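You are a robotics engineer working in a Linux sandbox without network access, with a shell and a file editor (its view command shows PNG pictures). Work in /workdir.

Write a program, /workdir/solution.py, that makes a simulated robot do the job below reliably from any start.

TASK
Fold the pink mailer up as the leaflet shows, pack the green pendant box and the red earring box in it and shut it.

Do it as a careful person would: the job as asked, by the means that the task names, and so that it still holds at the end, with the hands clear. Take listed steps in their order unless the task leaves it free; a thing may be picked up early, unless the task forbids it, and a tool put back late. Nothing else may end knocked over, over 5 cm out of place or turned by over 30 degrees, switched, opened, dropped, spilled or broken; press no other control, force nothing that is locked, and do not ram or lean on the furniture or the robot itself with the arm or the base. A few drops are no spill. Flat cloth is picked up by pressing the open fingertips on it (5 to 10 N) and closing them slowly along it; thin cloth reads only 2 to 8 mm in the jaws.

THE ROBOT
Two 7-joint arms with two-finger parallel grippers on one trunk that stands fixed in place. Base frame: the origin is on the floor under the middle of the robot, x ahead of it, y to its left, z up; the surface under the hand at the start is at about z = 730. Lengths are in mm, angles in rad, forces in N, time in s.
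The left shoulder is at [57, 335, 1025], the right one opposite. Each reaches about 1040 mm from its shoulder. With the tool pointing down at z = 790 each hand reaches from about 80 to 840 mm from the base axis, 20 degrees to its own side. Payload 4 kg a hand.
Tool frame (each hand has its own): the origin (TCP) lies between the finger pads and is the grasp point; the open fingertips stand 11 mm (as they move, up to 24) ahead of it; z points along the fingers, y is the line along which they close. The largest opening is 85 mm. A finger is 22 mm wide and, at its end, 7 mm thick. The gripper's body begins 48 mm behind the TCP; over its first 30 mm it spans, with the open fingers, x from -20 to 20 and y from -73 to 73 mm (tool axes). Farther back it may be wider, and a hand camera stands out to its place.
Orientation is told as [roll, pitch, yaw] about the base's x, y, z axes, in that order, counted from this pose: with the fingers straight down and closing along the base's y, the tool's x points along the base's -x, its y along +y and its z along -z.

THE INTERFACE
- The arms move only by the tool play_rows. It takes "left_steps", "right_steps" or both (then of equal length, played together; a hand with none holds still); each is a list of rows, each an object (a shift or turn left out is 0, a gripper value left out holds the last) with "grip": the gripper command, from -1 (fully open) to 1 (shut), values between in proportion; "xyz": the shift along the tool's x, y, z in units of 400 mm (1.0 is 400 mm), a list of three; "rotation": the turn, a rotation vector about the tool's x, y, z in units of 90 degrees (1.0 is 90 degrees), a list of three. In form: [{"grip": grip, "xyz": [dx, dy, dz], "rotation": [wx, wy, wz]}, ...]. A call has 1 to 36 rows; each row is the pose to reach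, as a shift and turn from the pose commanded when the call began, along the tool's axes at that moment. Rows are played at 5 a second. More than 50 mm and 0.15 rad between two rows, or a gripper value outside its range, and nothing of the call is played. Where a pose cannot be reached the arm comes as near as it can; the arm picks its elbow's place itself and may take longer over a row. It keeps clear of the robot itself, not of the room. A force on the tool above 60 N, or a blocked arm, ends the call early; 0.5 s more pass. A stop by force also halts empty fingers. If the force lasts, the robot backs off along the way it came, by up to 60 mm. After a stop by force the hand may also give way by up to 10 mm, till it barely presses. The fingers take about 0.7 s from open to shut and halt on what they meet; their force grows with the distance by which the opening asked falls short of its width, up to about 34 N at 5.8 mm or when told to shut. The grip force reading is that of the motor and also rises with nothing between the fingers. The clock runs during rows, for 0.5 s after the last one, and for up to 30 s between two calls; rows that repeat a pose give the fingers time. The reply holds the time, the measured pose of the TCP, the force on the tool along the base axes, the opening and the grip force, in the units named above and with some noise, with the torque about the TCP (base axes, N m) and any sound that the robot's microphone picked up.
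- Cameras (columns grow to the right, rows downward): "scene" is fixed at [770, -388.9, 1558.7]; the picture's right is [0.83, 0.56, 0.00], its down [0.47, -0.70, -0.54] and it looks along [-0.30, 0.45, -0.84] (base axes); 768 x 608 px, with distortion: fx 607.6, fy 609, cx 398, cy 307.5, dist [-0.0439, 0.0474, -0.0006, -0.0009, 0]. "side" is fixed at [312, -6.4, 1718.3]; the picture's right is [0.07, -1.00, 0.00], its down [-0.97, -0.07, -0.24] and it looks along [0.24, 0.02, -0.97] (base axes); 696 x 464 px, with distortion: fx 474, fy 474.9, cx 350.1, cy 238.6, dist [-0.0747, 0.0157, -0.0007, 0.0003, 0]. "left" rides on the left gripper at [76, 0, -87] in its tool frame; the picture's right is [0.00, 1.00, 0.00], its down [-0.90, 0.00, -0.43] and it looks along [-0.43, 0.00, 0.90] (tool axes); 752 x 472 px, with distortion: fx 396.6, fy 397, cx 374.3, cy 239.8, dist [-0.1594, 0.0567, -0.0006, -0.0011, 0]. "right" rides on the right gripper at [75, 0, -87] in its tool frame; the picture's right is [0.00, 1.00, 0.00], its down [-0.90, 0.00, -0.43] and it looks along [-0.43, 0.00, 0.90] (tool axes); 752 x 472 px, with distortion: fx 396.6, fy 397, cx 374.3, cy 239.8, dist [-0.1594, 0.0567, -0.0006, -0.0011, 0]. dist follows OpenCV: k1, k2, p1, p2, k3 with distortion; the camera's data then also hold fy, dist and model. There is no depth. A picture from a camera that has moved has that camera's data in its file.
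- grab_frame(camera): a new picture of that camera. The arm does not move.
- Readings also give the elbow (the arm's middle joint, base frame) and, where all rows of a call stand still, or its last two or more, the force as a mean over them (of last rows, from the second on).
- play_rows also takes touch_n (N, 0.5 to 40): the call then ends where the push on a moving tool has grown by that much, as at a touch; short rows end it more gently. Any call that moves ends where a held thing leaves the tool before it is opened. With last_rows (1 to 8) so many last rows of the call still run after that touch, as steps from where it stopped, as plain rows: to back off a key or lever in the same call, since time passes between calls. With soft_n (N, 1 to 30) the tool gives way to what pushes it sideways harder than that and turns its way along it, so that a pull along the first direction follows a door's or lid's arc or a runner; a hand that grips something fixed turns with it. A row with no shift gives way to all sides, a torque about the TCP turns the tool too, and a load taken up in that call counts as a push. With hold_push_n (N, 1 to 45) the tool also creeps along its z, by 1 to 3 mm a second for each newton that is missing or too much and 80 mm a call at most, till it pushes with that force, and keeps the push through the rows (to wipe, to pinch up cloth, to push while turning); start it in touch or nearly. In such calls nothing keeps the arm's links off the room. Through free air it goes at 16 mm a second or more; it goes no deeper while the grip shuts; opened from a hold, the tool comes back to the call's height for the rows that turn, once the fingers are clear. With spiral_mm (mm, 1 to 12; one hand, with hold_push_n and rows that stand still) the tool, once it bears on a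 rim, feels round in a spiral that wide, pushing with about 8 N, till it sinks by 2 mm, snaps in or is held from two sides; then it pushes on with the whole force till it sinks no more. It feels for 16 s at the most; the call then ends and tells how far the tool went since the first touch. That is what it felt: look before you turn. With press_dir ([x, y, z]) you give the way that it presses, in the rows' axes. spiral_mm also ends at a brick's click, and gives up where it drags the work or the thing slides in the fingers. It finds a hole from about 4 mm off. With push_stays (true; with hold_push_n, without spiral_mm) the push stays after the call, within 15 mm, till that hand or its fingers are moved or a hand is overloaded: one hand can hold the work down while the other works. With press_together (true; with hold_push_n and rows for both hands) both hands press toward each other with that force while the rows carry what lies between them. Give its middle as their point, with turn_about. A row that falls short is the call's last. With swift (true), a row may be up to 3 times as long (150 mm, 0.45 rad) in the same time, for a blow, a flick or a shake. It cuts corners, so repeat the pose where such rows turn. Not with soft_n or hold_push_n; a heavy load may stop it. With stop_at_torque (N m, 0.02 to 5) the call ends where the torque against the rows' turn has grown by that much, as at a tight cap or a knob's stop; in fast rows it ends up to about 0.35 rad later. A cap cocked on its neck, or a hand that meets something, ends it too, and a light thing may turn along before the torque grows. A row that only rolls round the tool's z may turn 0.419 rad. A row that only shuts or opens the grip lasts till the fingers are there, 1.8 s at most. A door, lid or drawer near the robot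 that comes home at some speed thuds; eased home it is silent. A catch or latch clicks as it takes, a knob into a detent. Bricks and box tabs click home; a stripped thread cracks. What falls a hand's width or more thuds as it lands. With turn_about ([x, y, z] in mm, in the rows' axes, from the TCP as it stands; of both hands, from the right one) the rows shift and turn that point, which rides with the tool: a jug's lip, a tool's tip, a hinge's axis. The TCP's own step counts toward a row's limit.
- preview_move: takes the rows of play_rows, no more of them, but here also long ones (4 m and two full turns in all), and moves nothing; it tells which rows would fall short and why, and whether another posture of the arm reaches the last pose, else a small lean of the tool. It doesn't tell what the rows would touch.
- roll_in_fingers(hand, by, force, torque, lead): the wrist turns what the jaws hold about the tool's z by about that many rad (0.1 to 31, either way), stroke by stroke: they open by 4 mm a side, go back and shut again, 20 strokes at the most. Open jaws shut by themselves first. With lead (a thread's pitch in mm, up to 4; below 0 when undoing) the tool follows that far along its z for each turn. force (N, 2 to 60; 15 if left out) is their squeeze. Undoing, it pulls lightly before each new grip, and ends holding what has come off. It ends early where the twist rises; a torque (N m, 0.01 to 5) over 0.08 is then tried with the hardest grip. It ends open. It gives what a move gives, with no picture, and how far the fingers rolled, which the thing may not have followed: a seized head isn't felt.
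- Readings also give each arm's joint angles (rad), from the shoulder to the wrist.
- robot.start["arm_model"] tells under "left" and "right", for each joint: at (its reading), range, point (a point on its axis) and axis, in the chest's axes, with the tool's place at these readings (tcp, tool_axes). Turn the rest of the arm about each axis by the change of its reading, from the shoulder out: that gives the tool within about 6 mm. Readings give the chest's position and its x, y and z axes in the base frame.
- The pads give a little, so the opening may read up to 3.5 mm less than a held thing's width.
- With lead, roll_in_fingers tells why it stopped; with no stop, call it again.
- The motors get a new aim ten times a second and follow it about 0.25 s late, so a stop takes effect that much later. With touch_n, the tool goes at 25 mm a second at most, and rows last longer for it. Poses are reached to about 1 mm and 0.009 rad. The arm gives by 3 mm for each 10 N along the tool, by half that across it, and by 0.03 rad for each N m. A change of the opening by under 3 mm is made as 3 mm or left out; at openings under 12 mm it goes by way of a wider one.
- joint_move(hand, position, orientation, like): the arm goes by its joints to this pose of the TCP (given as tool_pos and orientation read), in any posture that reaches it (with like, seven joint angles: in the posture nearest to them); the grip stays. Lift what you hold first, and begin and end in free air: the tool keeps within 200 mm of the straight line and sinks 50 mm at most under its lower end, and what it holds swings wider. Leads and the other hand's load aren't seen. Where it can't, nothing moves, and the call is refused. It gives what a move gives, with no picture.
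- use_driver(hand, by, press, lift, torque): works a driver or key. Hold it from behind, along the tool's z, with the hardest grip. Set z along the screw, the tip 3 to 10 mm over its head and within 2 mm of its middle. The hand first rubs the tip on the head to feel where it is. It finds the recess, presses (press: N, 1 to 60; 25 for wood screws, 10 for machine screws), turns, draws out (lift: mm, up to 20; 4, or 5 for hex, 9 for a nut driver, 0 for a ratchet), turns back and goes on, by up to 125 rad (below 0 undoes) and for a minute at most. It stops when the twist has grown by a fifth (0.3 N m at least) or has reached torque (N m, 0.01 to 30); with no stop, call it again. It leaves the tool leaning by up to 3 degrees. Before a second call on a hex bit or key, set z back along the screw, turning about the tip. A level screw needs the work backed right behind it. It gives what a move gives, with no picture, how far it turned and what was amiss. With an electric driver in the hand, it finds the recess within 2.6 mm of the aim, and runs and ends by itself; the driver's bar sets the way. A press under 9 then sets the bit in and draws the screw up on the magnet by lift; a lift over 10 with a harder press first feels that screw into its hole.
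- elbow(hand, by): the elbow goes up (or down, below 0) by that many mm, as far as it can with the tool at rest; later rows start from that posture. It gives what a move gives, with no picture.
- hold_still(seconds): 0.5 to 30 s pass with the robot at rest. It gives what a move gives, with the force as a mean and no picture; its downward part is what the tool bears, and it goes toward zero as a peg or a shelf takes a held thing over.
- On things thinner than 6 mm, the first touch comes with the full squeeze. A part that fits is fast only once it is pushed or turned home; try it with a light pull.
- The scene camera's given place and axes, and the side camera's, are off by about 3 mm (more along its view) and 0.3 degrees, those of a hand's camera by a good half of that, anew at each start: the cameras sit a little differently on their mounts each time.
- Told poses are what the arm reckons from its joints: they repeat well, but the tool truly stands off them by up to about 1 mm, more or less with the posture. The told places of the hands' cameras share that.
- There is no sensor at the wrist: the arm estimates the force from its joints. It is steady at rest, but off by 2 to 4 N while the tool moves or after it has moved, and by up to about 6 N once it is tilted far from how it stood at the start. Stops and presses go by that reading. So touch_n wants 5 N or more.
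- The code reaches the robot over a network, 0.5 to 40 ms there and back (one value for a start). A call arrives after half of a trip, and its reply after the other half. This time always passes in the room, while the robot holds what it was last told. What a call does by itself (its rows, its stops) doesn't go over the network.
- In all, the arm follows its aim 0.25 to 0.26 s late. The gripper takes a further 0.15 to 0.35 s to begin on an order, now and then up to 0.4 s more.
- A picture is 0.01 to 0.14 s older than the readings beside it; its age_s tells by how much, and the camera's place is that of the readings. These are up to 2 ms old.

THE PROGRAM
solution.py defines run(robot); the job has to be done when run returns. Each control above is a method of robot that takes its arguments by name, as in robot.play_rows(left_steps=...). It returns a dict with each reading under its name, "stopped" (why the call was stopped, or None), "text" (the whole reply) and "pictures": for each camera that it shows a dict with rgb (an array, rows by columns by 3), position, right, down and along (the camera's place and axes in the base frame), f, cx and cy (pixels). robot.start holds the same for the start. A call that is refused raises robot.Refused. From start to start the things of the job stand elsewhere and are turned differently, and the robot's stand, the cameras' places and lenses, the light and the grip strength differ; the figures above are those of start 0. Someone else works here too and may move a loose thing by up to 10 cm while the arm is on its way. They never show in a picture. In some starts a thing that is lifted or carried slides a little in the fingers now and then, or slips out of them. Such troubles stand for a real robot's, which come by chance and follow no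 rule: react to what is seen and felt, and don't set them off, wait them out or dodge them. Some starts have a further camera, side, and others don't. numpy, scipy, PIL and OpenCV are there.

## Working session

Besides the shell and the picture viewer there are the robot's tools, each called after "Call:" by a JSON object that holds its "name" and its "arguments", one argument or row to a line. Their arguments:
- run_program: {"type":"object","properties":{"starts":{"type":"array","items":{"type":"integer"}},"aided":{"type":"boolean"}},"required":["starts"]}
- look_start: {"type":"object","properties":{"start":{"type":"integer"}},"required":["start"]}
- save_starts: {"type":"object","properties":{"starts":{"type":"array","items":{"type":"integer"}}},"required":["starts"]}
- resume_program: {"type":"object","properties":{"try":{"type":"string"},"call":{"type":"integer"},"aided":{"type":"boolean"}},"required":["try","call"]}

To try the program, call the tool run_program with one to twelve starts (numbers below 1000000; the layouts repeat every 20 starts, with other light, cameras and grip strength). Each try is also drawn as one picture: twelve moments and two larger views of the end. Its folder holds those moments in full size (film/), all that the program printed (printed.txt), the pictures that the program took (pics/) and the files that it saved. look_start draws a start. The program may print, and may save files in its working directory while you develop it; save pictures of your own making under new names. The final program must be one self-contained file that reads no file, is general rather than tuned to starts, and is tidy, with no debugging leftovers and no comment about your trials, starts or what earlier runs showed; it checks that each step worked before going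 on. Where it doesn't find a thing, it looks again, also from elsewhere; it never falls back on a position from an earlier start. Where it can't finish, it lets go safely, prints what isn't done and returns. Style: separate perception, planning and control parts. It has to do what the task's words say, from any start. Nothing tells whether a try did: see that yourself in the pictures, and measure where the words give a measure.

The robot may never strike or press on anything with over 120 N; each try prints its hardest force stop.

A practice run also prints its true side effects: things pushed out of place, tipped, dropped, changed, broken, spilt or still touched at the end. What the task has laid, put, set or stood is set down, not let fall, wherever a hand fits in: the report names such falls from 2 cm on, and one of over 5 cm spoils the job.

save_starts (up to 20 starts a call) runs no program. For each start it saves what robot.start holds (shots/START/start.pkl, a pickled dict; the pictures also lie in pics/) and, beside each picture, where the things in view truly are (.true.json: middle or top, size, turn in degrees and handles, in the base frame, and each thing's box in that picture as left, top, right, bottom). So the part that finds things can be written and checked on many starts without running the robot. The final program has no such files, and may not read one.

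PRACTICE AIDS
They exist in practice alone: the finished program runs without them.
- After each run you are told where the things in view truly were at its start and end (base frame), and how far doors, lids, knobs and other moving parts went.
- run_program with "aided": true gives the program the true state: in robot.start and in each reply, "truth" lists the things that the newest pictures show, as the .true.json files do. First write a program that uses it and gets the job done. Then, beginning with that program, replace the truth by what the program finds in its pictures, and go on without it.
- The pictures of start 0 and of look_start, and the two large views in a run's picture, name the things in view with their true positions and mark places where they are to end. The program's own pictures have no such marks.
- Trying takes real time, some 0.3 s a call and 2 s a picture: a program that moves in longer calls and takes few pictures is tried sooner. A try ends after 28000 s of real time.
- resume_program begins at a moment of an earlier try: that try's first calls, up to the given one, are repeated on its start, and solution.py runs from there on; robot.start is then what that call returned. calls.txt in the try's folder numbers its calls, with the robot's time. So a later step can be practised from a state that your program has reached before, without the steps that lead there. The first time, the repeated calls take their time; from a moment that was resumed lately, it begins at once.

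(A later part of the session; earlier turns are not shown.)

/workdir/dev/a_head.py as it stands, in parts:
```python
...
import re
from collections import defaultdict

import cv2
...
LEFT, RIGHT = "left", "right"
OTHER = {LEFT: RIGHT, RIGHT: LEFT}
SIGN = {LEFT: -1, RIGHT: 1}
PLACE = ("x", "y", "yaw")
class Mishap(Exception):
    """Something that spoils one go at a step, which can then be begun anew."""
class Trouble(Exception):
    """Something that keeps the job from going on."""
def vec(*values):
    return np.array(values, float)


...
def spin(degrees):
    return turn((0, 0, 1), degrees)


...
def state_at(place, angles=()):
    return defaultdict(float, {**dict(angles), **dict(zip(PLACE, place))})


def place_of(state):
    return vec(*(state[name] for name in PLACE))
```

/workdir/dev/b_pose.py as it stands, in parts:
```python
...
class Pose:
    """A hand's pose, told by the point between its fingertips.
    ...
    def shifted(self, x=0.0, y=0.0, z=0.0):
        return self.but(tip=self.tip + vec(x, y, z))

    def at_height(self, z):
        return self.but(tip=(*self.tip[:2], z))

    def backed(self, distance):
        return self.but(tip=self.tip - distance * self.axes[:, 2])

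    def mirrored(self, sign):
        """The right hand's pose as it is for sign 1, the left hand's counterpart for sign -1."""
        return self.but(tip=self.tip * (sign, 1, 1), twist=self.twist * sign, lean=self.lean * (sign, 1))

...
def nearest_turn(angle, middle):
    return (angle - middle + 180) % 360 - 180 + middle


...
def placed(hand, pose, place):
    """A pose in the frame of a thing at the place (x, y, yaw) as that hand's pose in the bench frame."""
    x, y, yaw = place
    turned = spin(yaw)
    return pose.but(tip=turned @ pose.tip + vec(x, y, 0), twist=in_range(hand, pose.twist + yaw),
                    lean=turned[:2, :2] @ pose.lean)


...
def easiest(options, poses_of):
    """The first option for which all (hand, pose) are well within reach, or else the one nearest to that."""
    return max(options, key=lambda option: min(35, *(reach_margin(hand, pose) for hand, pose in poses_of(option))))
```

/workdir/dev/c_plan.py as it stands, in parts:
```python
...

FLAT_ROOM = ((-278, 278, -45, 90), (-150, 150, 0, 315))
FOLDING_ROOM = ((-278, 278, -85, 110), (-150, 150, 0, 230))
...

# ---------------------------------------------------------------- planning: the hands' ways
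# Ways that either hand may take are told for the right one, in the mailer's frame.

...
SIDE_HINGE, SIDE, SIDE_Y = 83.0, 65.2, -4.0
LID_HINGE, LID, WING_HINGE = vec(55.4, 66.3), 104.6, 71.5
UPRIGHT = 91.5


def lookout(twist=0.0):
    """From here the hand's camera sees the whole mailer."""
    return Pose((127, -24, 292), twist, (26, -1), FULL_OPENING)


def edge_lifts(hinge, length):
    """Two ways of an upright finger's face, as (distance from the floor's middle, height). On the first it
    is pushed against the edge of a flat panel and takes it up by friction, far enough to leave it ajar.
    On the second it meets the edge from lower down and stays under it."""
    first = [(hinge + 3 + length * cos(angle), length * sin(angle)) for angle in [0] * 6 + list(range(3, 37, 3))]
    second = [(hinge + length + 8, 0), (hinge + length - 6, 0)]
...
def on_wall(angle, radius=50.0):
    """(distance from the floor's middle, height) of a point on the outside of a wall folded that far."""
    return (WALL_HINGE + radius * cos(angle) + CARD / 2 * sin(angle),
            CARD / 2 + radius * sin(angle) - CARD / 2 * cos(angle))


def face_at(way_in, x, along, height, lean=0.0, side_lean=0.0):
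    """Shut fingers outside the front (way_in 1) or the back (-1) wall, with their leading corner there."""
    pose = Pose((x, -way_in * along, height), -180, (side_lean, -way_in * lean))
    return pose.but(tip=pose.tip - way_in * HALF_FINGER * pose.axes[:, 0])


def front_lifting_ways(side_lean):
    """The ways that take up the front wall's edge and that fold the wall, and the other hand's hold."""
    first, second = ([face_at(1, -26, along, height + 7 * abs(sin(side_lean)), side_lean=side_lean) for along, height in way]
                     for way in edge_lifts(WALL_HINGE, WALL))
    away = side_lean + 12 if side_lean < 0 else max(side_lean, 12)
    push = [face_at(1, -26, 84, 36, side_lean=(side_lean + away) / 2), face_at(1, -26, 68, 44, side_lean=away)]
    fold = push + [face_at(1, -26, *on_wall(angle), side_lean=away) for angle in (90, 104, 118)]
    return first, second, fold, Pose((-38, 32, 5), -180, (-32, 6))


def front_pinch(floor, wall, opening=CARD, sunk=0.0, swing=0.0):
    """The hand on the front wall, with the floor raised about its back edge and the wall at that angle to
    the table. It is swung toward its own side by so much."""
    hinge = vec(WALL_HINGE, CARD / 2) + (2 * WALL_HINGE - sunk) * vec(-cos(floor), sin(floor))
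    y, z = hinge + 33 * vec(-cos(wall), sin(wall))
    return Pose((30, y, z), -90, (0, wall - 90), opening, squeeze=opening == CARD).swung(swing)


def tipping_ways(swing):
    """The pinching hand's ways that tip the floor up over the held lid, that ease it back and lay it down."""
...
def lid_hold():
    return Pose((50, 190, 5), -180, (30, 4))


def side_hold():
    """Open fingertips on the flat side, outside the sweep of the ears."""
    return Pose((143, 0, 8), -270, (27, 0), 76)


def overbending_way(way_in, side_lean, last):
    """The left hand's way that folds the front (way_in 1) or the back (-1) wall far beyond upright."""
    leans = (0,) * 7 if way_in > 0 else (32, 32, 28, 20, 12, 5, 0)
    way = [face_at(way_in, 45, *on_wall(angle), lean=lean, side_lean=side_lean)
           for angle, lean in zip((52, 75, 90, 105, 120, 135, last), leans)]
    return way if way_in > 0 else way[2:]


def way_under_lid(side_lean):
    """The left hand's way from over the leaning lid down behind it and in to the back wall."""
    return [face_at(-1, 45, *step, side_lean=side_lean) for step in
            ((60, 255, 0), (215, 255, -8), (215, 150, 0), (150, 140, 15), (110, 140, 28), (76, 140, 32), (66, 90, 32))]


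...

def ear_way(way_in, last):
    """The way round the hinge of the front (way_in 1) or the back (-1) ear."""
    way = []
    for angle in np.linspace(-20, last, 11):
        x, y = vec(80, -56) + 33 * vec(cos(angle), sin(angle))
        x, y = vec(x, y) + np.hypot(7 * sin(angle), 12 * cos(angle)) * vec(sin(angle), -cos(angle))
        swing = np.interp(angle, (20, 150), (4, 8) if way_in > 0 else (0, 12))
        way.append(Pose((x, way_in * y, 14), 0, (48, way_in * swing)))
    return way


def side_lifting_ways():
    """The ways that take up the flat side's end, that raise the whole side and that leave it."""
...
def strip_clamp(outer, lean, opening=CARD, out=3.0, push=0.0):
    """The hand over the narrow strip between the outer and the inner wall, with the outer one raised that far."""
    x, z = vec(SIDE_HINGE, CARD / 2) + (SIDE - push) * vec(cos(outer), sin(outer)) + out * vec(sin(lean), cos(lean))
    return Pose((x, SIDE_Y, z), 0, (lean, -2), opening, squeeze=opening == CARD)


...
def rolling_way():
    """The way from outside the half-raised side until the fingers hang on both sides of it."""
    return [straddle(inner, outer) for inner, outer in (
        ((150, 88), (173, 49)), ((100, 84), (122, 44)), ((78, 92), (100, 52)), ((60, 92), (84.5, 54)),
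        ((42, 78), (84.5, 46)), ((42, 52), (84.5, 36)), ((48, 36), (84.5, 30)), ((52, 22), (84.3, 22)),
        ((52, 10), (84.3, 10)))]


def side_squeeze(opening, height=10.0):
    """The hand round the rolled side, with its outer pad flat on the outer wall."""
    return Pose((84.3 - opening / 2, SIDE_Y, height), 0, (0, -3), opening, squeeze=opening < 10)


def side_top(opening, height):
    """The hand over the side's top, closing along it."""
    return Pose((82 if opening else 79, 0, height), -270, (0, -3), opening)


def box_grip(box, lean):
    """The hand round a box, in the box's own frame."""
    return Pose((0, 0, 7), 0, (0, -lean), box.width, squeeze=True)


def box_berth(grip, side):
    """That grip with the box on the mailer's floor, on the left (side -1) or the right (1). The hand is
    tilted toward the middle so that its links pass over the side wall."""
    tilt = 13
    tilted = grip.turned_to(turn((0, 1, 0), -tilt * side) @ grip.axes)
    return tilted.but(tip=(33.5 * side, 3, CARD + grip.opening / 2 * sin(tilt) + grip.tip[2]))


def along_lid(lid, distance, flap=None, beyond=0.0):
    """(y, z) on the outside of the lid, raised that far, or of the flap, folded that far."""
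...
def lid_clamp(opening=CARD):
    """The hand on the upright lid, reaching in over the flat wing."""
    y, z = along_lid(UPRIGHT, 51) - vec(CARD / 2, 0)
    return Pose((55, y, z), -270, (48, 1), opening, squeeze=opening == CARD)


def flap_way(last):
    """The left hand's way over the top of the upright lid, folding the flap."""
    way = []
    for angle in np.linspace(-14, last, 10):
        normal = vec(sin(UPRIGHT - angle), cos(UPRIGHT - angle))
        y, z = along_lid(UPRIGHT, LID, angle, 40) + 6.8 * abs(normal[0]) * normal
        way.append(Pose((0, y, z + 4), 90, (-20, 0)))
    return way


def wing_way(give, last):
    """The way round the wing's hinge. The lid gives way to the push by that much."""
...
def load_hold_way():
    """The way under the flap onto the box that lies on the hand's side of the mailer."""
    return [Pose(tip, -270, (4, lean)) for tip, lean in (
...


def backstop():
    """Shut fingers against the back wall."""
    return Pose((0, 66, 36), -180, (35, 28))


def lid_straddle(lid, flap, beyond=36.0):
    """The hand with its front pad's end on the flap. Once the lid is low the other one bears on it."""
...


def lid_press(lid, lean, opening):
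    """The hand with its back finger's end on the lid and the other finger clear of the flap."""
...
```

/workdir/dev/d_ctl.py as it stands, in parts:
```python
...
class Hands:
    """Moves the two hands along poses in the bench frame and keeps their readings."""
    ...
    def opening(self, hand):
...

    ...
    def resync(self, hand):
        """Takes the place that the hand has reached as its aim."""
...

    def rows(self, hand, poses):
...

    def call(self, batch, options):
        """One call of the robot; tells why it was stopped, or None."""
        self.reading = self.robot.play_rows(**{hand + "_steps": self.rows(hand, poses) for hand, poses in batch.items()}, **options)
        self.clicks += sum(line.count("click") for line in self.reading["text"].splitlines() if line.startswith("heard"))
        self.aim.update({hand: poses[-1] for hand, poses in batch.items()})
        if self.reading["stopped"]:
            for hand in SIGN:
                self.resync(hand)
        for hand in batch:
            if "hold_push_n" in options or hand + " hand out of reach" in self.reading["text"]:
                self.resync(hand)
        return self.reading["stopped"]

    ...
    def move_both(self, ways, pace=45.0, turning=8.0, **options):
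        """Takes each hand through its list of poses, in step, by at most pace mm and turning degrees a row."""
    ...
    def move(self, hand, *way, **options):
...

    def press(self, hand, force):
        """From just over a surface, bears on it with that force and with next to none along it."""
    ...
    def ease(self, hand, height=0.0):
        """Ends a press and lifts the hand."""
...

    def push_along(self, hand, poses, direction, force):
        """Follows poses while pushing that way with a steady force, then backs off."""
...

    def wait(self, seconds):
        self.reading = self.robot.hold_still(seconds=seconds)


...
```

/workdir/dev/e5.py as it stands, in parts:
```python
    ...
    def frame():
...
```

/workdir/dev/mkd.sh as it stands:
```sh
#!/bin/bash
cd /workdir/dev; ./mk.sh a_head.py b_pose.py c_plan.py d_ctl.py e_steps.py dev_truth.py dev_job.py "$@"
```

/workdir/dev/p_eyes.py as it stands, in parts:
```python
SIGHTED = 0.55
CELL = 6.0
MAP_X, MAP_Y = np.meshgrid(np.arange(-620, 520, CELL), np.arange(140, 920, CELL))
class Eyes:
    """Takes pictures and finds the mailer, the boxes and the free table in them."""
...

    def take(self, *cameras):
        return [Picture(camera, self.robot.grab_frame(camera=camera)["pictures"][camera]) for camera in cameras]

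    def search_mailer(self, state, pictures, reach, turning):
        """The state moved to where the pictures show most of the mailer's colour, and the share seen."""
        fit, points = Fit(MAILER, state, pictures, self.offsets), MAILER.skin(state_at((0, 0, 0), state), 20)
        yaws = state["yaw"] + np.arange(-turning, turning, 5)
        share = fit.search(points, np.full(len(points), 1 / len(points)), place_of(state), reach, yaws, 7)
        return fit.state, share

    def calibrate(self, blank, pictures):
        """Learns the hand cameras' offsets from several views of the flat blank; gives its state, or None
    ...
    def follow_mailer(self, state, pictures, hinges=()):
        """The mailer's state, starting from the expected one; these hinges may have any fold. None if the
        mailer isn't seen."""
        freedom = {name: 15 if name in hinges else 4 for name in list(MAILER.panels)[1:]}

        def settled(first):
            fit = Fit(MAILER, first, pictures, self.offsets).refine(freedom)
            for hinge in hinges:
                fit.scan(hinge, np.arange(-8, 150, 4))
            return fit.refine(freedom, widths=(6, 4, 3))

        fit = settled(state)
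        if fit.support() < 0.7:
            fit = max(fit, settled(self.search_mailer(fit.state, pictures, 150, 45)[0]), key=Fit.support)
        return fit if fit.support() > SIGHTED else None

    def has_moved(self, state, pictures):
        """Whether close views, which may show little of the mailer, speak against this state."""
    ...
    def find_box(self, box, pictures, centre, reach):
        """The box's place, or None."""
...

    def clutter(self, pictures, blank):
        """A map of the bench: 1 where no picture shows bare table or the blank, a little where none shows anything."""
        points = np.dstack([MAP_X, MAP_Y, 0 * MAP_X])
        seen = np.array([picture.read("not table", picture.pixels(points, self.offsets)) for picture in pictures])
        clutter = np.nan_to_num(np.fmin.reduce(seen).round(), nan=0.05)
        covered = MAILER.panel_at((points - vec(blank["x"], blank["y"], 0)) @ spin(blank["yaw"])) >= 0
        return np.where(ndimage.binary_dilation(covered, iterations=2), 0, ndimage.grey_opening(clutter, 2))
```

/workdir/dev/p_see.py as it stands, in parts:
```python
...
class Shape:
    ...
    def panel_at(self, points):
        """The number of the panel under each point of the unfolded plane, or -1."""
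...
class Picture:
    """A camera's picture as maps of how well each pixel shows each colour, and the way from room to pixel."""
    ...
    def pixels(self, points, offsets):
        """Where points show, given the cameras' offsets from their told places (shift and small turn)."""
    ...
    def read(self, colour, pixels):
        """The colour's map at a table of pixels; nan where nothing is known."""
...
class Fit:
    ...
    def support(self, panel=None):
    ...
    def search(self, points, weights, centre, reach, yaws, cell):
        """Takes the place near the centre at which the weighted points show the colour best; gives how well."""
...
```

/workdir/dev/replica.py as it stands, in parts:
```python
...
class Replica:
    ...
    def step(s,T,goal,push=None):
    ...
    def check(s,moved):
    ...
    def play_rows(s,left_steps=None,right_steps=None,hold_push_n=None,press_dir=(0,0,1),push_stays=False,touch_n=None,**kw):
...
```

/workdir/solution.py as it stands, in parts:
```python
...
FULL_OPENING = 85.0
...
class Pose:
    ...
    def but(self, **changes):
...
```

```bash
cd /workdir/dev; python3 - <<'E'
import re
s=open('c_plan.py').read()
a=s.index('FLAT_ROOM ='); b=s.index("# ---------------------------------------------------------------- planning: the hands' ways")
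s=s[:a]+'''BLANK_ROOM = ((-220, 220, -55, 55), (-128, 128, -85, 280))
FLAT_ROOM = ((-278, 278, -45, 90), (-150, 150, 0, 290))
FOLDING_ROOM = ((-278, 278, -85, 110), (-150, 150, 0, 230))
BOX_ROOM = ((-65, 65, -65, 65),)


def within(rooms, x, y, margin=0.0):
    """Whether (x, y) lies in one of the rooms, each a place and rectangles (left, right, near, far) about it."""
    inside = False
    for (middle_x, middle_y, yaw), rectangles in rooms:
        across, along = np.tensordot(spin(-yaw)[:2, :2], [x - middle_x, y - middle_y], 1)
        for left, right, near, far in rectangles:
            inside = inside | (left - margin < across) & (across < right + margin) & (near - margin < along) & (along < far + margin)
    return inside


def free_place(clutter, room, cost):
    """The cheapest place on the map that has the room free around it."""
    steps = np.arange(-55, 56) * CELL
    overlap = cv2.filter2D(clutter, -1, within([((0, 0, 0), room)], *np.meshgrid(steps, steps)).astype(float))
    best = np.argmin(cost + 12 * overlap)
    return vec(MAP_X.flat[best], MAP_Y.flat[best], 0)


def work_places(clutter):
    """Where the blank is to lie while its lid is still flat, and where it is folded after that."""
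    folding = free_place(clutter, FOLDING_ROOM, np.hypot(MAP_X + 60, MAP_Y - 415 + 0.1 * MAP_X))
    return free_place(clutter, FLAT_ROOM, np.hypot(MAP_X - folding[0], MAP_Y - 380)), folding


def rooms_needed(mailer, flat_place, folding_place):
    """The parts of the table that the mailer and the hands will still take up."""
    rooms = [(folding_place, FOLDING_ROOM)]
    if mailer["back wall"] < 45:
        rooms += [(place, BLANK_ROOM) for place in np.linspace(place_of(mailer), flat_place, 6)]
    return rooms


def parking_place(clutter, rooms, place, others):
    """A free place to the right of the mailer for a box that is in the way of the folding."""
    barred = within(rooms, MAP_X, MAP_Y, 60) | within([(other, BOX_ROOM) for other in others], MAP_X, MAP_Y, 40)
    barred |= MAP_X < rooms[0][0][0]
    return free_place(clutter, BOX_ROOM, np.hypot(MAP_X - place[0], MAP_Y - place[1]) + 1000 * barred)


'''+s[b:]
s=s.replace("# Ways that either hand may take are told for the right one, in the mailer's frame.","# They are told in the mailer's frame and for the right hand; the left one takes their mirror images.")
s=s.replace('''UPRIGHT = 91.5


def lookout(twist=0.0):
    """From here the hand's camera sees the whole mailer."""
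    return Pose((127, -24, 292), twist, (26, -1), FULL_OPENING)
''','''UPRIGHT = 91.5
OVER_WALLS, CARRYING_HEIGHT = 100.0, 50.0


def lookout(twist=0.0):
    """From here the hand's camera sees the whole mailer."""
    return Pose((127, -24, 292), twist, (26, -1), FULL_OPENING)


def aside():
    """Where a hand waits and watches while the other one works."""
    return Pose((240, -24, 270), 0, (35, -1), FULL_OPENING)
''')
s=s.replace('''    """The ways that take up the front wall's edge and that fold the wall, and the other hand's hold."""''','''    """The ways that take up the front wall's edge and that fold the wall."""''')
s=s.replace('''    return first, second, fold, Pose((-38, 32, 5), -180, (-32, 6))
''','''    return first, second, fold


def blank_hold():
    return Pose((38, 32, 5), -180, (32, 6))
''')
s=s.replace('''    """The left hand's way that folds the front (way_in 1) or the back (-1) wall far beyond upright."""''','''    """The way that folds the front (way_in 1) or the back (-1) wall far beyond upright."""''')
s=s.replace("face_at(way_in, 45, *on_wall(angle), lean=lean","face_at(way_in, -45, *on_wall(angle), lean=lean")
a=s.index('def way_under_lid'); b=s.index('def ear_way')
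s=s[:a]+'''def ways_to_walls(side_lean):
    """The ways from above to the outside of the front wall, to that of the back wall under the leaning lid,
    and out from there again."""
    def way(way_in, *steps):
        return [face_at(way_in, -45, *step, side_lean=side_lean) for step in steps]
    return (way(1, (120, OVER_WALLS), (120, 30)),
            way(-1, (-50, 255, 0), (212, 255, -15), (212, 152, -15), (192, 148, 4), (150, 140, 15), (110, 140, 28),
                (76, 140, 32), (66, 90, 32)),
            way(-1, (90, 60, 28), (130, 80, 25), (165, 200, 0)) + [Pose((140, 110, 265), -180, (26, -10))])


def floor_hold():
    """Shut fingers on the floor, leaning away from the other side."""
    return Pose((36, -8, 4), -270, (14, -2))


'''+s[b:]
s=s.replace('''    """The left hand's way over the top of the upright lid, folding the flap."""''','''    """The way over the top of the upright lid, folding the flap."""''')
s=s.replace("way.append(Pose((0, y, z + 4), 90, (-20, 0)))","way.append(Pose((0, y, z + 4), -90, (20, 0)))")
a=s.index('def box_grip'); b=s.index('def box_berth')
s=s[:a]+'''def box_grip(box, lean):
    """The hand round a box, in the box's own frame."""
    return Pose((0, 0, 7), 0, (0, -lean), box.width, squeeze=True)


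def grip_place(box, place):
    """The box's place with the yaw at which the right hand can take it. The fingers square up a box that is
    turned a little further."""
    x, y, yaw = place
    period = 90 if box.width == box.length else 180
    return vec(x, y, min((yaw + period - 35) % period - period + 35 if period == 90 else nearest_turn(2 * yaw, -80) / 2, 20))


'''+s[b:]
s+='''

def shutting_ways(lid):
    """The ways that lower the lid from that angle, that tuck the flap in, and that press the lid home."""
    lower = [lid_straddle(angle, 80) for angle in np.linspace(lid - 1.5, min(62, lid - 2), 4)]
    tuck = [lid_straddle(*step) for step in ((52, 90), (46, 106), (40, 120), (33, 124), (26, 122), (20, 116), (14, 116, 24))]
    return lower, tuck, [lid_press(*step) for step in ((11, 9, 62), (7, 5, 75), (2, 0, 85), (-4, -4, 85))]
'''
s=s.replace('''    period = 90 if box.width == box.length else 180
    return vec(x, y, min((yaw + period - 35) % period - period + 35 if period == 90 else nearest_turn(2 * yaw, -80) / 2, 20))
''','''    period, most = (90, 30) if box.width == box.length else (180, 50)
    return vec(x, y, min(most - (most - yaw) % period, 20))
''')
open('c_plan.py','w').write(s)

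s=open('p_eyes.py').read()
a=s.index('    def clutter(')
s=s[:a]+'''    def clutter(self, pictures, blank, boxes):
        """A map of the bench: 1 where no picture shows bare table, the blank or a box, a little where none
        shows anything."""
        points = np.dstack([MAP_X, MAP_Y, 0 * MAP_X])
        seen = np.array([picture.read("not table", picture.pixels(points, self.offsets)) for picture in pictures])
        clutter = np.nan_to_num(np.fmin.reduce(seen).round(), nan=0.05)
        covered = MAILER.panel_at((points - vec(blank["x"], blank["y"], 0)) @ spin(blank["yaw"])) >= 0
        for x, y, _ in boxes:
            covered |= np.hypot(MAP_X - x, MAP_Y - y) < 46
        return np.where(ndimage.binary_dilation(covered, iterations=2), 0, ndimage.grey_opening(clutter, 2))
'''
s=s.replace('''    def take(self, *cameras):''','''    def first_pictures(self):
        return [Picture(camera, data) for camera, data in self.robot.start["pictures"].items()]

    def take(self, *cameras):''')
open('p_eyes.py','w').write(s)

s=open('d_ctl.py').read()
s=s.replace('''        self.reading = self.robot.play_rows(**{hand + "_steps": self.rows(hand, poses) for hand, poses in batch.items()}, **options)
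''','''        steps = {hand + "_steps": self.rows(hand, poses) for hand, poses in batch.items()}
        try:
            self.reading = self.robot.play_rows(**steps, **options)
        except self.robot.Refused as refusal:
            raise Mishap(f"a move was refused ({refusal})") from refusal
''')
a=s.index('    def wait(self')
s=s[:a]+'''    def back_out(self, hand):
        """Lets go of what the hand presses or holds, setting a box down first, and draws it back."""
        self.unloaded.pop(hand, None)
        self.resync(hand)
        if self.aim[hand].squeeze and self.opening(hand) > 30:
            self.move(hand, self.aim[hand].at_height(3), touch_n=5)
        pose = self.aim[hand]
        free = pose.but(opening=min(pose.opening + 14, FULL_OPENING), squeeze=False) if pose.squeeze else pose
        self.move(hand, free, free, free.backed(np.clip(260 - free.tip[2], 0, 70)), pace=15)

'''+s[a:]
open('d_ctl.py','w').write(s)
E
cat > e_steps.py <<'E'


# ---------------------------------------------------------------- the job

TABLE_MIDDLE = vec(-40, 520, 0)
OTHER_VIEWS = (vec(-140, 440, 0), vec(60, 500, 0), vec(-140, 540, 0), vec(0, 400, 0))
GOES, ROUNDS = 3, 7


class Station:
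    """Keeps track of where things are, and takes the hands to them and back to where they can look."""

    def __init__(self, hands, eyes):
        self.hands, self.eyes = hands, eyes
        self.mailer, self.boxes, self.sighted = state_at(TABLE_MIDDLE), {}, set()
        self.clutter = self.flat_place = self.folding_place = None

    @property
    def place(self):
        return place_of(self.mailer)

    def at(self, hand, pose, place=None):
        """A pose of the hands' ways as that hand's pose in the bench frame."""
        return placed(hand, pose.mirrored(SIGN[hand]), self.place if place is None else place)

    def follow(self, hand, poses, **options):
        self.hands.move(hand, *[self.at(hand, pose) for pose in poses], **options)

    def views(self, centre, twist=0.0):
        """Takes both hands up to their lookouts over that point; gives their pictures."""
        ways = {}
        for hand in SIGN:
            start, goal = self.hands.aim[hand], self.at(hand, lookout(twist), (*centre[:2], 0))
            ways[hand] = [start.at_height(max(start.tip[2], OVER_WALLS)), goal.but(twist=start.twist, opening=start.opening),
                          goal.but(twist=start.twist), goal]
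        self.hands.move_both(ways)
        return self.eyes.take(*SIGN)

    def survey(self):
        """Finds the blank and the boxes and picks the places to work at."""
        pictures = self.eyes.first_pictures()
        for elsewhere in OTHER_VIEWS:
            guess = self.eyes.search_mailer(state_at(TABLE_MIDDLE), pictures, 380, 180)
            views = [view for twist in (0, -180) for view in self.views(place_of(guess) + vec(0, 30, 0), twist)]
            blank = self.eyes.calibrate(guess, views)
            if blank is not None:
                break
            pictures = self.views(elsewhere) + self.eyes.take(*self.eyes.fixed)
        else:
            raise Trouble("the mailer is not to be seen")
        self.mailer, pictures = blank, pictures + views
        for box in (GREEN_BOX, RED_BOX):
            self.locate(box, pictures)
        self.clutter = self.eyes.clutter(pictures, blank, self.boxes.values())
        self.flat_place, self.folding_place = work_places(self.clutter)

    def locate(self, box, pictures):
        """Searches the whole table for a box, in these pictures and then from elsewhere."""
        for elsewhere in OTHER_VIEWS:
            place = self.eyes.find_box(box, pictures, TABLE_MIDDLE + vec(90, 40, 0), 380)
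            if place is not None:
                self.boxes[box] = place
                return
            pictures = self.views(elsewhere) + self.eyes.take(*self.eyes.fixed)
        raise Trouble(f"the {box.name} is not to be seen")

    def look(self, hinges):
        """Finds the mailer's place, the folds of these hinges, and the boxes anew."""
        for shift in ((0, 0), (0, -35), (50, 20), (-50, 20)):
            pictures = self.views(self.place[:2] + shift)
            mailer = self.eyes.follow_mailer(self.mailer, pictures, hinges)
            if mailer is not None:
                break
        else:
            raise Trouble("the mailer is not to be seen")
        self.mailer = mailer
        seen = {box: self.eyes.find_box(box, pictures, place, 130) for box, place in self.boxes.items()}
        self.sighted = {box for box, place in seen.items() if place is not None}
        self.boxes.update({box: seen[box] for box in self.sighted})

    def confirm(self):
        if self.eyes.has_moved(self.mailer, self.eyes.take(*SIGN)):
            raise Mishap("the mailer is not where it was")

    def turn_to(self, goals):
        """Turns hands where they are and takes them to these poses in the bench frame."""
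        ways = {}
        for hand, goal in goals.items():
            ready = self.hands.aim[hand].but(opening=goal.opening)
            ways[hand] = [ready, ready.but(twist=goal.twist), goal]
        self.hands.move_both(ways)

    def waiting_pose(self, hand):
        x = max((place[0] for place in (self.place, self.flat_place, self.folding_place)), key=lambda x: x * SIGN[hand])
        return self.at(hand, aside(), (x, self.folding_place[1], 0))

    def approach(self, goals):
        """Takes the hands from their lookouts to these poses, or aside, and checks that the mailer has stayed."""
        self.turn_to({hand: self.at(hand, goals[hand]) if hand in goals else self.waiting_pose(hand) for hand in SIGN})
        self.confirm()

    def hold_down(self, hand, pose, force):
        self.follow(hand, [pose.shifted(z=2)], pace=20)
        self.hands.press(hand, force)
        self.confirm()

    def withdraw(self):
        """Frees both hands from wherever they are, so that they can go straight up to their lookouts."""
        for hand in SIGN:
            try:
                self.hands.back_out(hand)
                pose = self.hands.aim[hand]
                if pose.tip[1] > self.place[1] + 30 and SIGN[hand] * (pose.tip[0] - self.place[0]) < 200:
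                    out = pose.but(tip=(self.place[0] + 200 * SIGN[hand], *pose.tip[1:]))
                    self.hands.move(hand, out, out.at_height(250), pace=20)
            except Mishap as mishap:
                print(f"While withdrawing the {hand} hand: {mishap}.")


class Folder(Station):
    """The steps that fold the mailer. Each is told how many goes at it have failed before."""

    def lift_edge(self, hand, first, second, direction):
        """Takes up the edge of a panel that lies flat; the direction is the one toward its hinge."""
        self.follow(hand, [second[0].at_height(20), second[0]], pace=20)
        toward_hinge = spin(self.mailer["yaw"]) @ (direction * (SIGN[hand], 1, 1))
        self.hands.push_along(hand, [self.at(hand, pose) for pose in first], toward_hinge, 11)
        self.follow(hand, [second[0].at_height(30), second[0]], pace=15)
        self.follow(hand, second[1:], pace=4)

    def push_round(self, hand, way, seconds=5):
        """Takes a panel along to the end of the way, lets its crease set and eases it back."""
        self.follow(hand, way, pace=10)
        self.hands.wait(seconds)
        self.follow(hand, way[-2:-7:-1], pace=15)

    def raise_front_wall(self, failed):
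        def poses(option):
            hand, side_lean = option
            ways = front_lifting_ways(side_lean)
            return [(hand, self.at(hand, pose)) for way in ways for pose in way] + [(OTHER[hand], self.at(OTHER[hand], blank_hold()))]

        hands = (RIGHT, LEFT) if self.mailer["yaw"] > 12 else (LEFT, RIGHT)
        hand, side_lean = easiest([(hand, lean) for lean in (0, 12, 22) for hand in hands], poses)
        first, second, fold = front_lifting_ways(side_lean)
        self.approach({hand: second[0].at_height(60), OTHER[hand]: blank_hold().at_height(60)})
        self.hold_down(OTHER[hand], blank_hold(), 42)
        self.lift_edge(hand, first, second, vec(0, 1, 0))
        self.follow(hand, fold, pace=8)
        self.hands.wait(2 + 3 * failed)
        self.follow(hand, fold[-2::-1] + [fold[0].shifted(y=-15)], pace=15)
        self.hands.ease(OTHER[hand])

    def pinch_front_wall(self, other_poses):
        """Takes the front wall with the hand, and the swing, that also reach these poses."""
        def poses(option):
            hand, swing = option
            return [(hand, self.at(hand, front_pinch(0, wall, swing=swing), place))
                    for place in (self.place, self.folding_place)] + other_poses(hand, swing)

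        wall = np.clip(self.mailer["front wall"], 78, 90)
        hand, swing = easiest([(hand, swing) for swing in (0, 15, 30) for hand in SIGN], poses)
        pinch, wide = front_pinch(0, wall, swing=swing), front_pinch(0, wall, 60, swing=swing).shifted(y=-8, z=4)
        self.approach({hand: wide.backed(75)})
        self.follow(hand, [wide] + [pinch.but(opening=30, squeeze=False)] * 2 + [pinch] * 5, pace=20)
        if self.hands.opening(hand) < 1:
            raise Mishap("the fingers missed the front wall")
        self.mailer["front wall"] = wall
        return hand, swing

    def slide(self, hand, pinch, goal):
        way = [self.at(hand, pinch.shifted(z=4), place) for place in np.linspace(self.place, goal, 7)]
        self.hands.move(hand, *way, self.at(hand, pinch, goal), pace=12, turning=3)
        self.mailer.update(zip(PLACE, goal))

    def release_front_wall(self, hand, wall, swing):
        free = front_pinch(0, wall, 60, swing=swing).shifted(y=-6, z=4)
        self.follow(hand, [front_pinch(0, wall, swing=swing)] + [free] * 4 + [free.backed(60)], pace=20)

    def slide_back(self):
        hand, swing = self.pinch_front_wall(lambda hand, swing: [])
        self.slide(hand, front_pinch(0, self.mailer["front wall"], swing=swing), self.folding_place)
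        self.release_front_wall(hand, self.mailer["front wall"], swing)

    def raise_back_wall(self, failed):
        """Tips the floor over by the front wall while the other hand keeps the lid on the table."""
        def poses(hand, swing):
            way = [front_pinch(0, 78, swing=swing)] + tipping_ways(swing)[0]
            return [(hand, self.at(hand, pose, self.flat_place)) for pose in way] + [(OTHER[hand], self.at(OTHER[hand], hold, self.flat_place))]

        hold = lid_hold()
        hand, swing = self.pinch_front_wall(poses)
        holder, (over, back, down) = OTHER[hand], tipping_ways(swing)
        self.slide(hand, front_pinch(0, self.mailer["front wall"], swing=swing), self.flat_place)
        self.turn_to({holder: self.at(holder, hold.at_height(OVER_WALLS))})
        self.hold_down(holder, hold, 20)
        self.follow(hand, over, pace=12)
        self.hands.wait(5 + 3 * failed)
        self.follow(hand, back, pace=14)
        self.hands.ease(holder)
        self.follow(holder, [hold.shifted(x=20, z=25), hold.shifted(x=150, z=50)], pace=25)
        self.follow(hand, down, pace=14)
        self.slide(hand, down[-1], self.folding_place)
        self.release_front_wall(hand, 72, swing)
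        self.hands.move(holder, self.hands.aim[holder].at_height(220))

    def overbend_walls(self, failed):
        """Folds the front and the back wall so far that they stay nearly upright."""
        def poses(side_lean):
            return [(LEFT, self.at(LEFT, pose)) for way in ways_to_walls(side_lean) for pose in way]

        side_lean, last = easiest((12, 17, 22), poses), 147 + 4 * failed
        to_front, to_back, away = ways_to_walls(side_lean)
        self.approach({LEFT: to_front[0], RIGHT: side_hold().at_height(60)})
        self.hold_down(RIGHT, side_hold(), 42)
        if self.mailer["front wall"] < STANDING[0]:
            way = overbending_way(1, side_lean, last)
            self.follow(LEFT, to_front[1:], pace=20)
            self.push_round(LEFT, way, 7)
            self.follow(LEFT, [way[1].at_height(OVER_WALLS)], pace=25)
        if self.mailer["back wall"] < STANDING[0]:
            self.follow(LEFT, to_back[:3], pace=40)
            self.follow(LEFT, to_back[3:], pace=10)
            self.push_round(LEFT, overbending_way(-1, side_lean, last), 7)
            self.follow(LEFT, away, pace=25)
        self.hands.ease(RIGHT)

    def fold_ears(self, hand, failed):
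        beside = ear_way(1, 150)[0].but(tip=(150, -30, 26))
        self.approach({hand: beside.at_height(OVER_WALLS), OTHER[hand]: floor_hold().at_height(OVER_WALLS)})
        self.hold_down(OTHER[hand], floor_hold(), 30)
        for way_in, ear in ((1, "front ear"), (-1, "back ear")):
            if self.mailer[f"{hand} {ear}"] < SQUARE[0]:
                way = ear_way(way_in, 150 + 5 * failed)
                self.follow(hand, [beside, way[0].shifted(x=35, z=12)], pace=25)
                self.push_round(hand, way)
                self.follow(hand, [way[5].shifted(x=45, z=12)], pace=16)
        self.follow(hand, [beside], pace=30)
        self.hands.ease(OTHER[hand])

    def crease_side(self, hand, failed):
        """Raises a side and breaks the crease between its outer wall and the strip along its top."""
        first, second, arc, leave = side_lifting_ways()
        flat = self.mailer[f"{hand} outer wall"] < 25
        self.approach({hand: second[0].at_height(OVER_WALLS) if flat else leave[-1],
                       OTHER[hand]: floor_hold().at_height(OVER_WALLS)})
        self.hold_down(OTHER[hand], floor_hold(), 42)
        if flat:
            self.lift_edge(hand, first, second, vec(-1, 0, 0))
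            self.follow(hand, arc, pace=7)
            self.hands.wait(3)
            self.follow(hand, leave, pace=16)
        ready = strip_clamp(38, 26, 50, out=12)
        self.follow(hand, [ready.backed(85), ready], pace=20)
        self.follow(hand, [strip_clamp(50, 18, 24, 6), strip_clamp(65, 10, 20, 4), strip_clamp(80, 10, 16)], pace=7)
        self.follow(hand, [strip_clamp(80, 10)] * 2)
        if self.hands.opening(hand) < 1:
            raise Mishap("the fingers missed the side")
        self.follow(hand, [strip_clamp(outer, lean, push=push) for outer, lean, push in
                           ((65, 6, 0), (50, 0, 2), (35, -8, 5), (22, -18, 9), (16, -27, 11))], pace=6)
        self.hands.wait(5 + 2 * failed)
        self.follow(hand, [strip_clamp(30, -27, push=2), strip_clamp(45, -24), strip_clamp(55, -22)], pace=7)
        self.follow(hand, [strip_clamp(55, -22, 60, 8), strip_clamp(55, -10, 60, 70), over_side()], pace=15)
        self.hands.ease(OTHER[hand])

    def steady_far_side(self, hand, way):
        """Bears on the top of the side that is not being rolled."""
        self.follow(hand, [way[0].at_height(72)], pace=15)
        self.follow(hand, way, pace=4)
        self.hands.unloaded[hand] = self.hands.aim[hand].at_height(72)
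        self.confirm()

    def roll_side(self, hand, failed):
        """Rolls a side over the ears and seats its tabs in the floor's slots."""
        holder, way = OTHER[hand], rolling_way()
        steadying, rolled = steadying_way(holder in self.seated), self.mailer[f"{hand} outer wall"] > 80
        if rolled:
            way = [way[5].at_height(OVER_WALLS)] + way[5:]
        self.approach({holder: steadying[0].at_height(OVER_WALLS), hand: way[0] if rolled else over_side()})
        self.steady_far_side(holder, steadying)
        self.follow(hand, way[:1], pace=20)
        self.follow(hand, way[1:], pace=8)
        clicks = self.hands.clicks
        self.follow(hand, [side_squeeze(opening) for opening in (24, 18, 12, 9.4, 9.4)])
        self.follow(hand, [side_squeeze(9.4, -10)] * 3, pace=3)
        eased, top = side_squeeze(9.4, 7), Pose((75, SIDE_Y, 74), 0, (0, -3))
        loose = eased.but(opening=30, squeeze=False)
        self.follow(hand, [eased, loose], pace=8)
        self.follow(hand, [loose.at_height(85), top.at_height(85), top], pace=25)
        self.follow(hand, [top.at_height(54)] * 3, pace=4)
        self.follow(hand, [top], pace=14)
        if self.hands.clicks > clicks:
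            self.seated.add(hand)
        self.hands.ease(holder)

    def fold_flap_and_left_wing(self, failed):
        """The left hand folds them while the right one clamps the lid."""
        flap, wing, ready = flap_way(132 + 3 * failed), wing_way(3, 160 + 4 * failed), lid_clamp(50).backed(100)
        self.approach({RIGHT: ready.shifted(x=80), LEFT: flap[0].shifted(x=90, z=45)})
        self.follow(RIGHT, [ready, lid_clamp(50), lid_clamp(20), lid_clamp(), lid_clamp()], pace=20)
        if self.hands.opening(RIGHT) < 1:
            raise Mishap("the fingers missed the lid")
        if self.mailer["flap"] < TUCKING[0]:
            self.follow(LEFT, [flap[0].shifted(z=45), flap[0]], pace=30)
            self.push_round(LEFT, flap)
            self.follow(LEFT, [flap[4].shifted(z=25), flap[4].shifted(x=150, z=25)], pace=30)
        if self.mailer["left wing"] < SQUARE[0]:
            self.follow(LEFT, [wing[0].shifted(x=60, z=100), wing[0].shifted(x=50, z=40), wing[0]], pace=30)
            self.push_round(LEFT, wing)
            self.follow(LEFT, [wing[4].shifted(x=40)], pace=20)
        self.follow(RIGHT, [lid_clamp(30), lid_clamp(50).backed(20), ready, ready.shifted(x=60)], pace=20)

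    def fold_right_wing(self, failed):
        """The right hand folds it while the left one bears on a packed box."""
        wing, hold = wing_way(7, 160 + 4 * failed), load_hold_way()
        self.approach({LEFT: hold[0].shifted(x=30, z=30), RIGHT: wing[0].shifted(x=100, y=15, z=60)})
        self.follow(LEFT, hold[:-1], pace=25)
        self.hold_down(LEFT, hold[-1], 38)
        self.follow(RIGHT, [wing[0].shifted(x=60, y=15, z=20), wing[0]], pace=25)
        self.push_round(RIGHT, wing)
        self.follow(RIGHT, [wing[4].shifted(x=40)], pace=20)
        self.hands.ease(LEFT)
        self.follow(LEFT, hold[-2::-1], pace=25)

    def shut_lid(self, failed):
        """The right hand tucks the flap in and presses the lid home; the left one backs the mailer."""
        lid = np.clip(UPRIGHT - self.mailer["lid"], 45, UPRIGHT)
        top, stop, (lower, tuck, press) = lid_straddle(lid, 70), backstop(), shutting_ways(lid)
        self.approach({RIGHT: top.shifted(z=50), LEFT: stop.shifted(x=170, y=25, z=90)})
        self.follow(RIGHT, [top.shifted(z=8)], pace=20)
        self.follow(RIGHT, lower, pace=8)
        self.follow(LEFT, [stop.shifted(x=150, y=25, z=50), stop.shifted(y=25, z=10), stop], pace=25)
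        for pose in tuck + press:
            self.follow(RIGHT, [pose], pace=5)
        self.hands.wait(5 + 2 * failed)
        self.follow(RIGHT, [press[-1].shifted(z=60)], pace=12)
        self.follow(LEFT, [stop.shifted(y=25, z=10), stop.shifted(x=100, y=25, z=100)], pace=25)


class Packer(Folder):
    """The steps in which the right hand moves a box."""

    def corridor(self, pose, height):
        """The pose shifted into the free lane to the right of the mailer."""
        return pose.but(tip=(max(pose.tip[0], self.place[0] + 235), pose.tip[1], height))

    def pick(self, box):
        """Takes a box from where it is seen to stand and lifts it; gives the grip in the box's frame."""
        def held(lean):
            return placed(RIGHT, box_grip(box, lean), grip_place(box, self.boxes[box]))

        def wide(lean, distance):
            return held(lean).but(opening=box.width + 28, squeeze=False).backed(distance)

        lean = easiest((5, 15, 25), lambda lean: [(RIGHT, wide(lean, 120))])
        self.turn_to({LEFT: self.waiting_pose(LEFT), RIGHT: self.at(RIGHT, aside(), (*self.place[:2], 0))})
        self.hands.move(RIGHT, self.corridor(wide(lean, 120), 150))
        for distance in (120, 45, 45, 45):
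            self.hands.move(RIGHT, wide(lean, distance), pace=30)
            expected, seen = self.boxes[box], self.eyes.find_box(box, self.eyes.take(RIGHT), self.boxes[box], 130)
            if seen is None:
                self.withdraw()
                self.locate(box, self.views(self.place))
                raise Mishap(f"the {box.name} is not where it was")
            self.boxes[box] = seen
            if distance < 100 and np.linalg.norm((seen - expected)[:2]) < 8:
                break
        self.hands.move(RIGHT, wide(lean, 20), wide(lean, 0), held(lean), held(lean), pace=15)
        if abs(self.hands.opening(RIGHT) - box.width) > 6:
            raise Mishap(f"the fingers missed the {box.name}")
        self.hands.move(RIGHT, held(lean).at_height(CARRYING_HEIGHT), pace=20, carrying=True)
        return box_grip(box, lean)

    def set_down(self, box, pose):
        self.hands.move(RIGHT, pose.backed(14), pace=15, carrying=True)
        self.hands.move(RIGHT, pose.backed(-3), touch_n=5, carrying=True)
        free = self.hands.aim[RIGHT].but(opening=box.width + 5, squeeze=False)
        self.hands.move(RIGHT, free, free, free.backed(30), free.backed(85), pace=15)

    def park(self, box, rooms):
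        goal = parking_place(self.clutter, rooms, self.boxes[box], [place for other, place in self.boxes.items() if other is not box])
        put = placed(RIGHT, self.pick(box), goal)
        self.hands.move(RIGHT, put.at_height(CARRYING_HEIGHT), pace=25, carrying=True)
        self.set_down(box, put)
        self.boxes[box] = goal
        self.hands.move(RIGHT, self.corridor(self.hands.aim[RIGHT], 180), self.at(RIGHT, aside(), (*self.place[:2], 0)))

    def pack(self, box, side, failed):
        grip = self.pick(box)
        berth, beside = box_berth(grip, side), grip.but(tip=(235, -12, CARRYING_HEIGHT))
        over = berth.backed(75)
        self.hands.move(RIGHT, self.corridor(self.hands.aim[RIGHT], CARRYING_HEIGHT), self.at(RIGHT, beside), pace=30, carrying=True)
        self.follow(RIGHT, [beside.but(tip=(150, -12, OVER_WALLS)), over.shifted(y=-10, z=12), over], pace=25, carrying=True)
        self.set_down(box, self.at(RIGHT, berth))
        self.boxes[box] = vec(*self.at(RIGHT, berth).tip[:2], self.mailer["yaw"])

    def is_packed(self, box):
        return box in self.sighted and within([(self.place, ((-56, 56, -36, 36),))], *self.boxes[box][:2])


# Folds as (least, usual, most).
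RAISED, STANDING, SQUARE, TUCKING = (45, 58, 110), (74, 82, 105), (75, 88, 115), (55, 74, 115)
AJAR, CREASED, ROLLED, SHUT = (22, 40, 80), (33, 51, 110), (83, 90, 97), (85, 91, 100)


class Job(Packer):
    """Goes through the leaflet's steps, and looks after each whether it has worked."""

    def __init__(self, hands, eyes):
        super().__init__(hands, eyes)
        self.seated = set()
        self.steps = [Step("raising the front wall", self.raise_front_wall, {"front wall": RAISED}),
                      Step("raising the back wall", self.raise_back_wall, {"back wall": RAISED, "front wall": RAISED}),
                      Step("setting both walls upright", self.overbend_walls, {"back wall": STANDING, "front wall": STANDING})]
        for side in (RIGHT, LEFT):
            self.steps.append(Step(f"folding the {side} ears in", partial(self.fold_ears, side),
                                   {f"{side} front ear": SQUARE, f"{side} back ear": SQUARE}))
        for side in (LEFT, RIGHT):
            outer, strip, inner = (f"{side} {panel}" for panel in ("outer wall", "strip", "inner wall"))
            self.steps += [Step(f"raising the {side} side", partial(self.crease_side, side), {outer: AJAR, strip: CREASED}),
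                           Step(f"rolling the {side} side into its slots", partial(self.roll_side, side),
                                {outer: ROLLED, inner: SQUARE, strip: SQUARE}, partial(self.seated.__contains__, side))]
        for box, side in ((GREEN_BOX, -1), (RED_BOX, 1)):
            self.steps.append(Step(f"packing the {box.name}", partial(self.pack, box, side), {}, partial(self.is_packed, box)))
        self.steps += [Step("folding the flap and the left wing", self.fold_flap_and_left_wing, {"left wing": SQUARE, "flap": TUCKING}),
                       Step("folding the right wing", self.fold_right_wing, {"right wing": SQUARE}),
                       Step("shutting the lid", self.shut_lid, {"lid": SHUT})]

    def do(self):
        self.survey()
        while self.steps:
            self.perform(self.steps[0])
            del self.steps[0]

    def hindrance(self):
        """What has to be put right before the next step, as a function that does so, or None."""
        if len(self.seated) < 2:
            rooms = rooms_needed(self.mailer, self.flat_place, self.folding_place)
            for box, place in self.boxes.items():
                if within(rooms, *place[:2], box.length / 2 + 12):
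                    return partial(self.park, box, rooms)
        astray = np.abs(self.place - self.folding_place) > (25, 30, 10)
        if astray.any() and self.mailer["back wall"] > RAISED[0] and self.mailer["lid"] < 20:
            return self.slide_back
        return None

    def perform(self, step):
        failed = 0
        for _ in range(ROUNDS):
            chore = self.hindrance()
            try:
                if chore:
                    chore()
                else:
                    step.action(failed)
                    self.mailer.update({hinge: usual for hinge, (_, usual, _) in step.folds.items()})
                    failed += 1
            except Mishap as mishap:
                print(f"While {step.name}: {mishap}.")
                self.withdraw()
            self.look(() if chore else step.folds)
            if step.check() and all(least <= self.mailer[hinge] <= most for hinge, (least, _, most) in step.folds.items()):
                return
            if failed == GOES:
                break
        raise Trouble(f"{step.name} did not work")


def run(robot):
    job = Job(Hands(robot), Eyes(robot))
    try:
        job.do()
    except (Trouble, Mishap) as trouble:
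        job.withdraw()
        print(f"Stopped: {trouble}. Not done: {', '.join(step.name for step in job.steps)}.")
    else:
        print("The mailer is folded, packed and shut.")
E
python3 - <<'E'
s=open('/workdir/dev/a_head.py').read()
s=s.replace("from collections import defaultdict\n","from collections import defaultdict, namedtuple\nfrom functools import partial\n")
open('/workdir/dev/a_head.py','w').write(s)
s=open('/workdir/dev/e_steps.py').read()
s=s.replace("AJAR, CREASED, ROLLED, SHUT = (22, 40, 80), (33, 51, 110), (83, 90, 97), (85, 91, 100)\n","AJAR, CREASED, ROLLED, SHUT = (22, 40, 80), (33, 51, 110), (83, 90, 97), (85, 91, 100)\nStep = namedtuple(\"Step\", \"name action folds check\", defaults=[lambda: True])\n")
open('/workdir/dev/e_steps.py','w').write(s)
s=open('/workdir/dev/c_plan.py').read()
a=s.index('def side_top'); b=s.index('def box_grip')
s=s[:a]+'''def over_side():
    return Pose((175, SIDE_Y, 125), 0, (30, -3), 45)


def steadying_way(seated):
    """The way onto the top of a side. Where that is still flat, the ears' tops are drawn together under
    the fingers, which sets the walls upright."""
    steps = [(79, 0, 58)] if seated else [(82, 78, 61), (82, 67, 58), (82, 56, 55), (82, 46, 52)]
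    return [Pose((x, 0, height), -270, (0, -3), opening) for x, opening, height in steps]


'''+s[b:]
open('/workdir/dev/c_plan.py','w').write(s)
s=open('/workdir/dev/p_eyes.py').read()
s=s.replace('''        """The state moved to where the pictures show most of the mailer's colour, and the share seen."""''','''        """The state moved to where the pictures show most of the mailer's colour."""''')
s=s.replace('''        share = fit.search(points, np.full(len(points), 1 / len(points)), place_of(state), reach, yaws, 7)
        return fit.state, share''','''        fit.search(points, np.full(len(points), 1 / len(points)), place_of(state), reach, yaws, 7)
        return fit.state''')
s=s.replace("pictures, 150, 45)[0])","pictures, 150, 45))").replace("return fit if fit.support() > SIGHTED else None","return fit.state if fit.support() > SIGHTED else None")
open('/workdir/dev/p_eyes.py','w').write(s)
E
```

```text
(no output)
```

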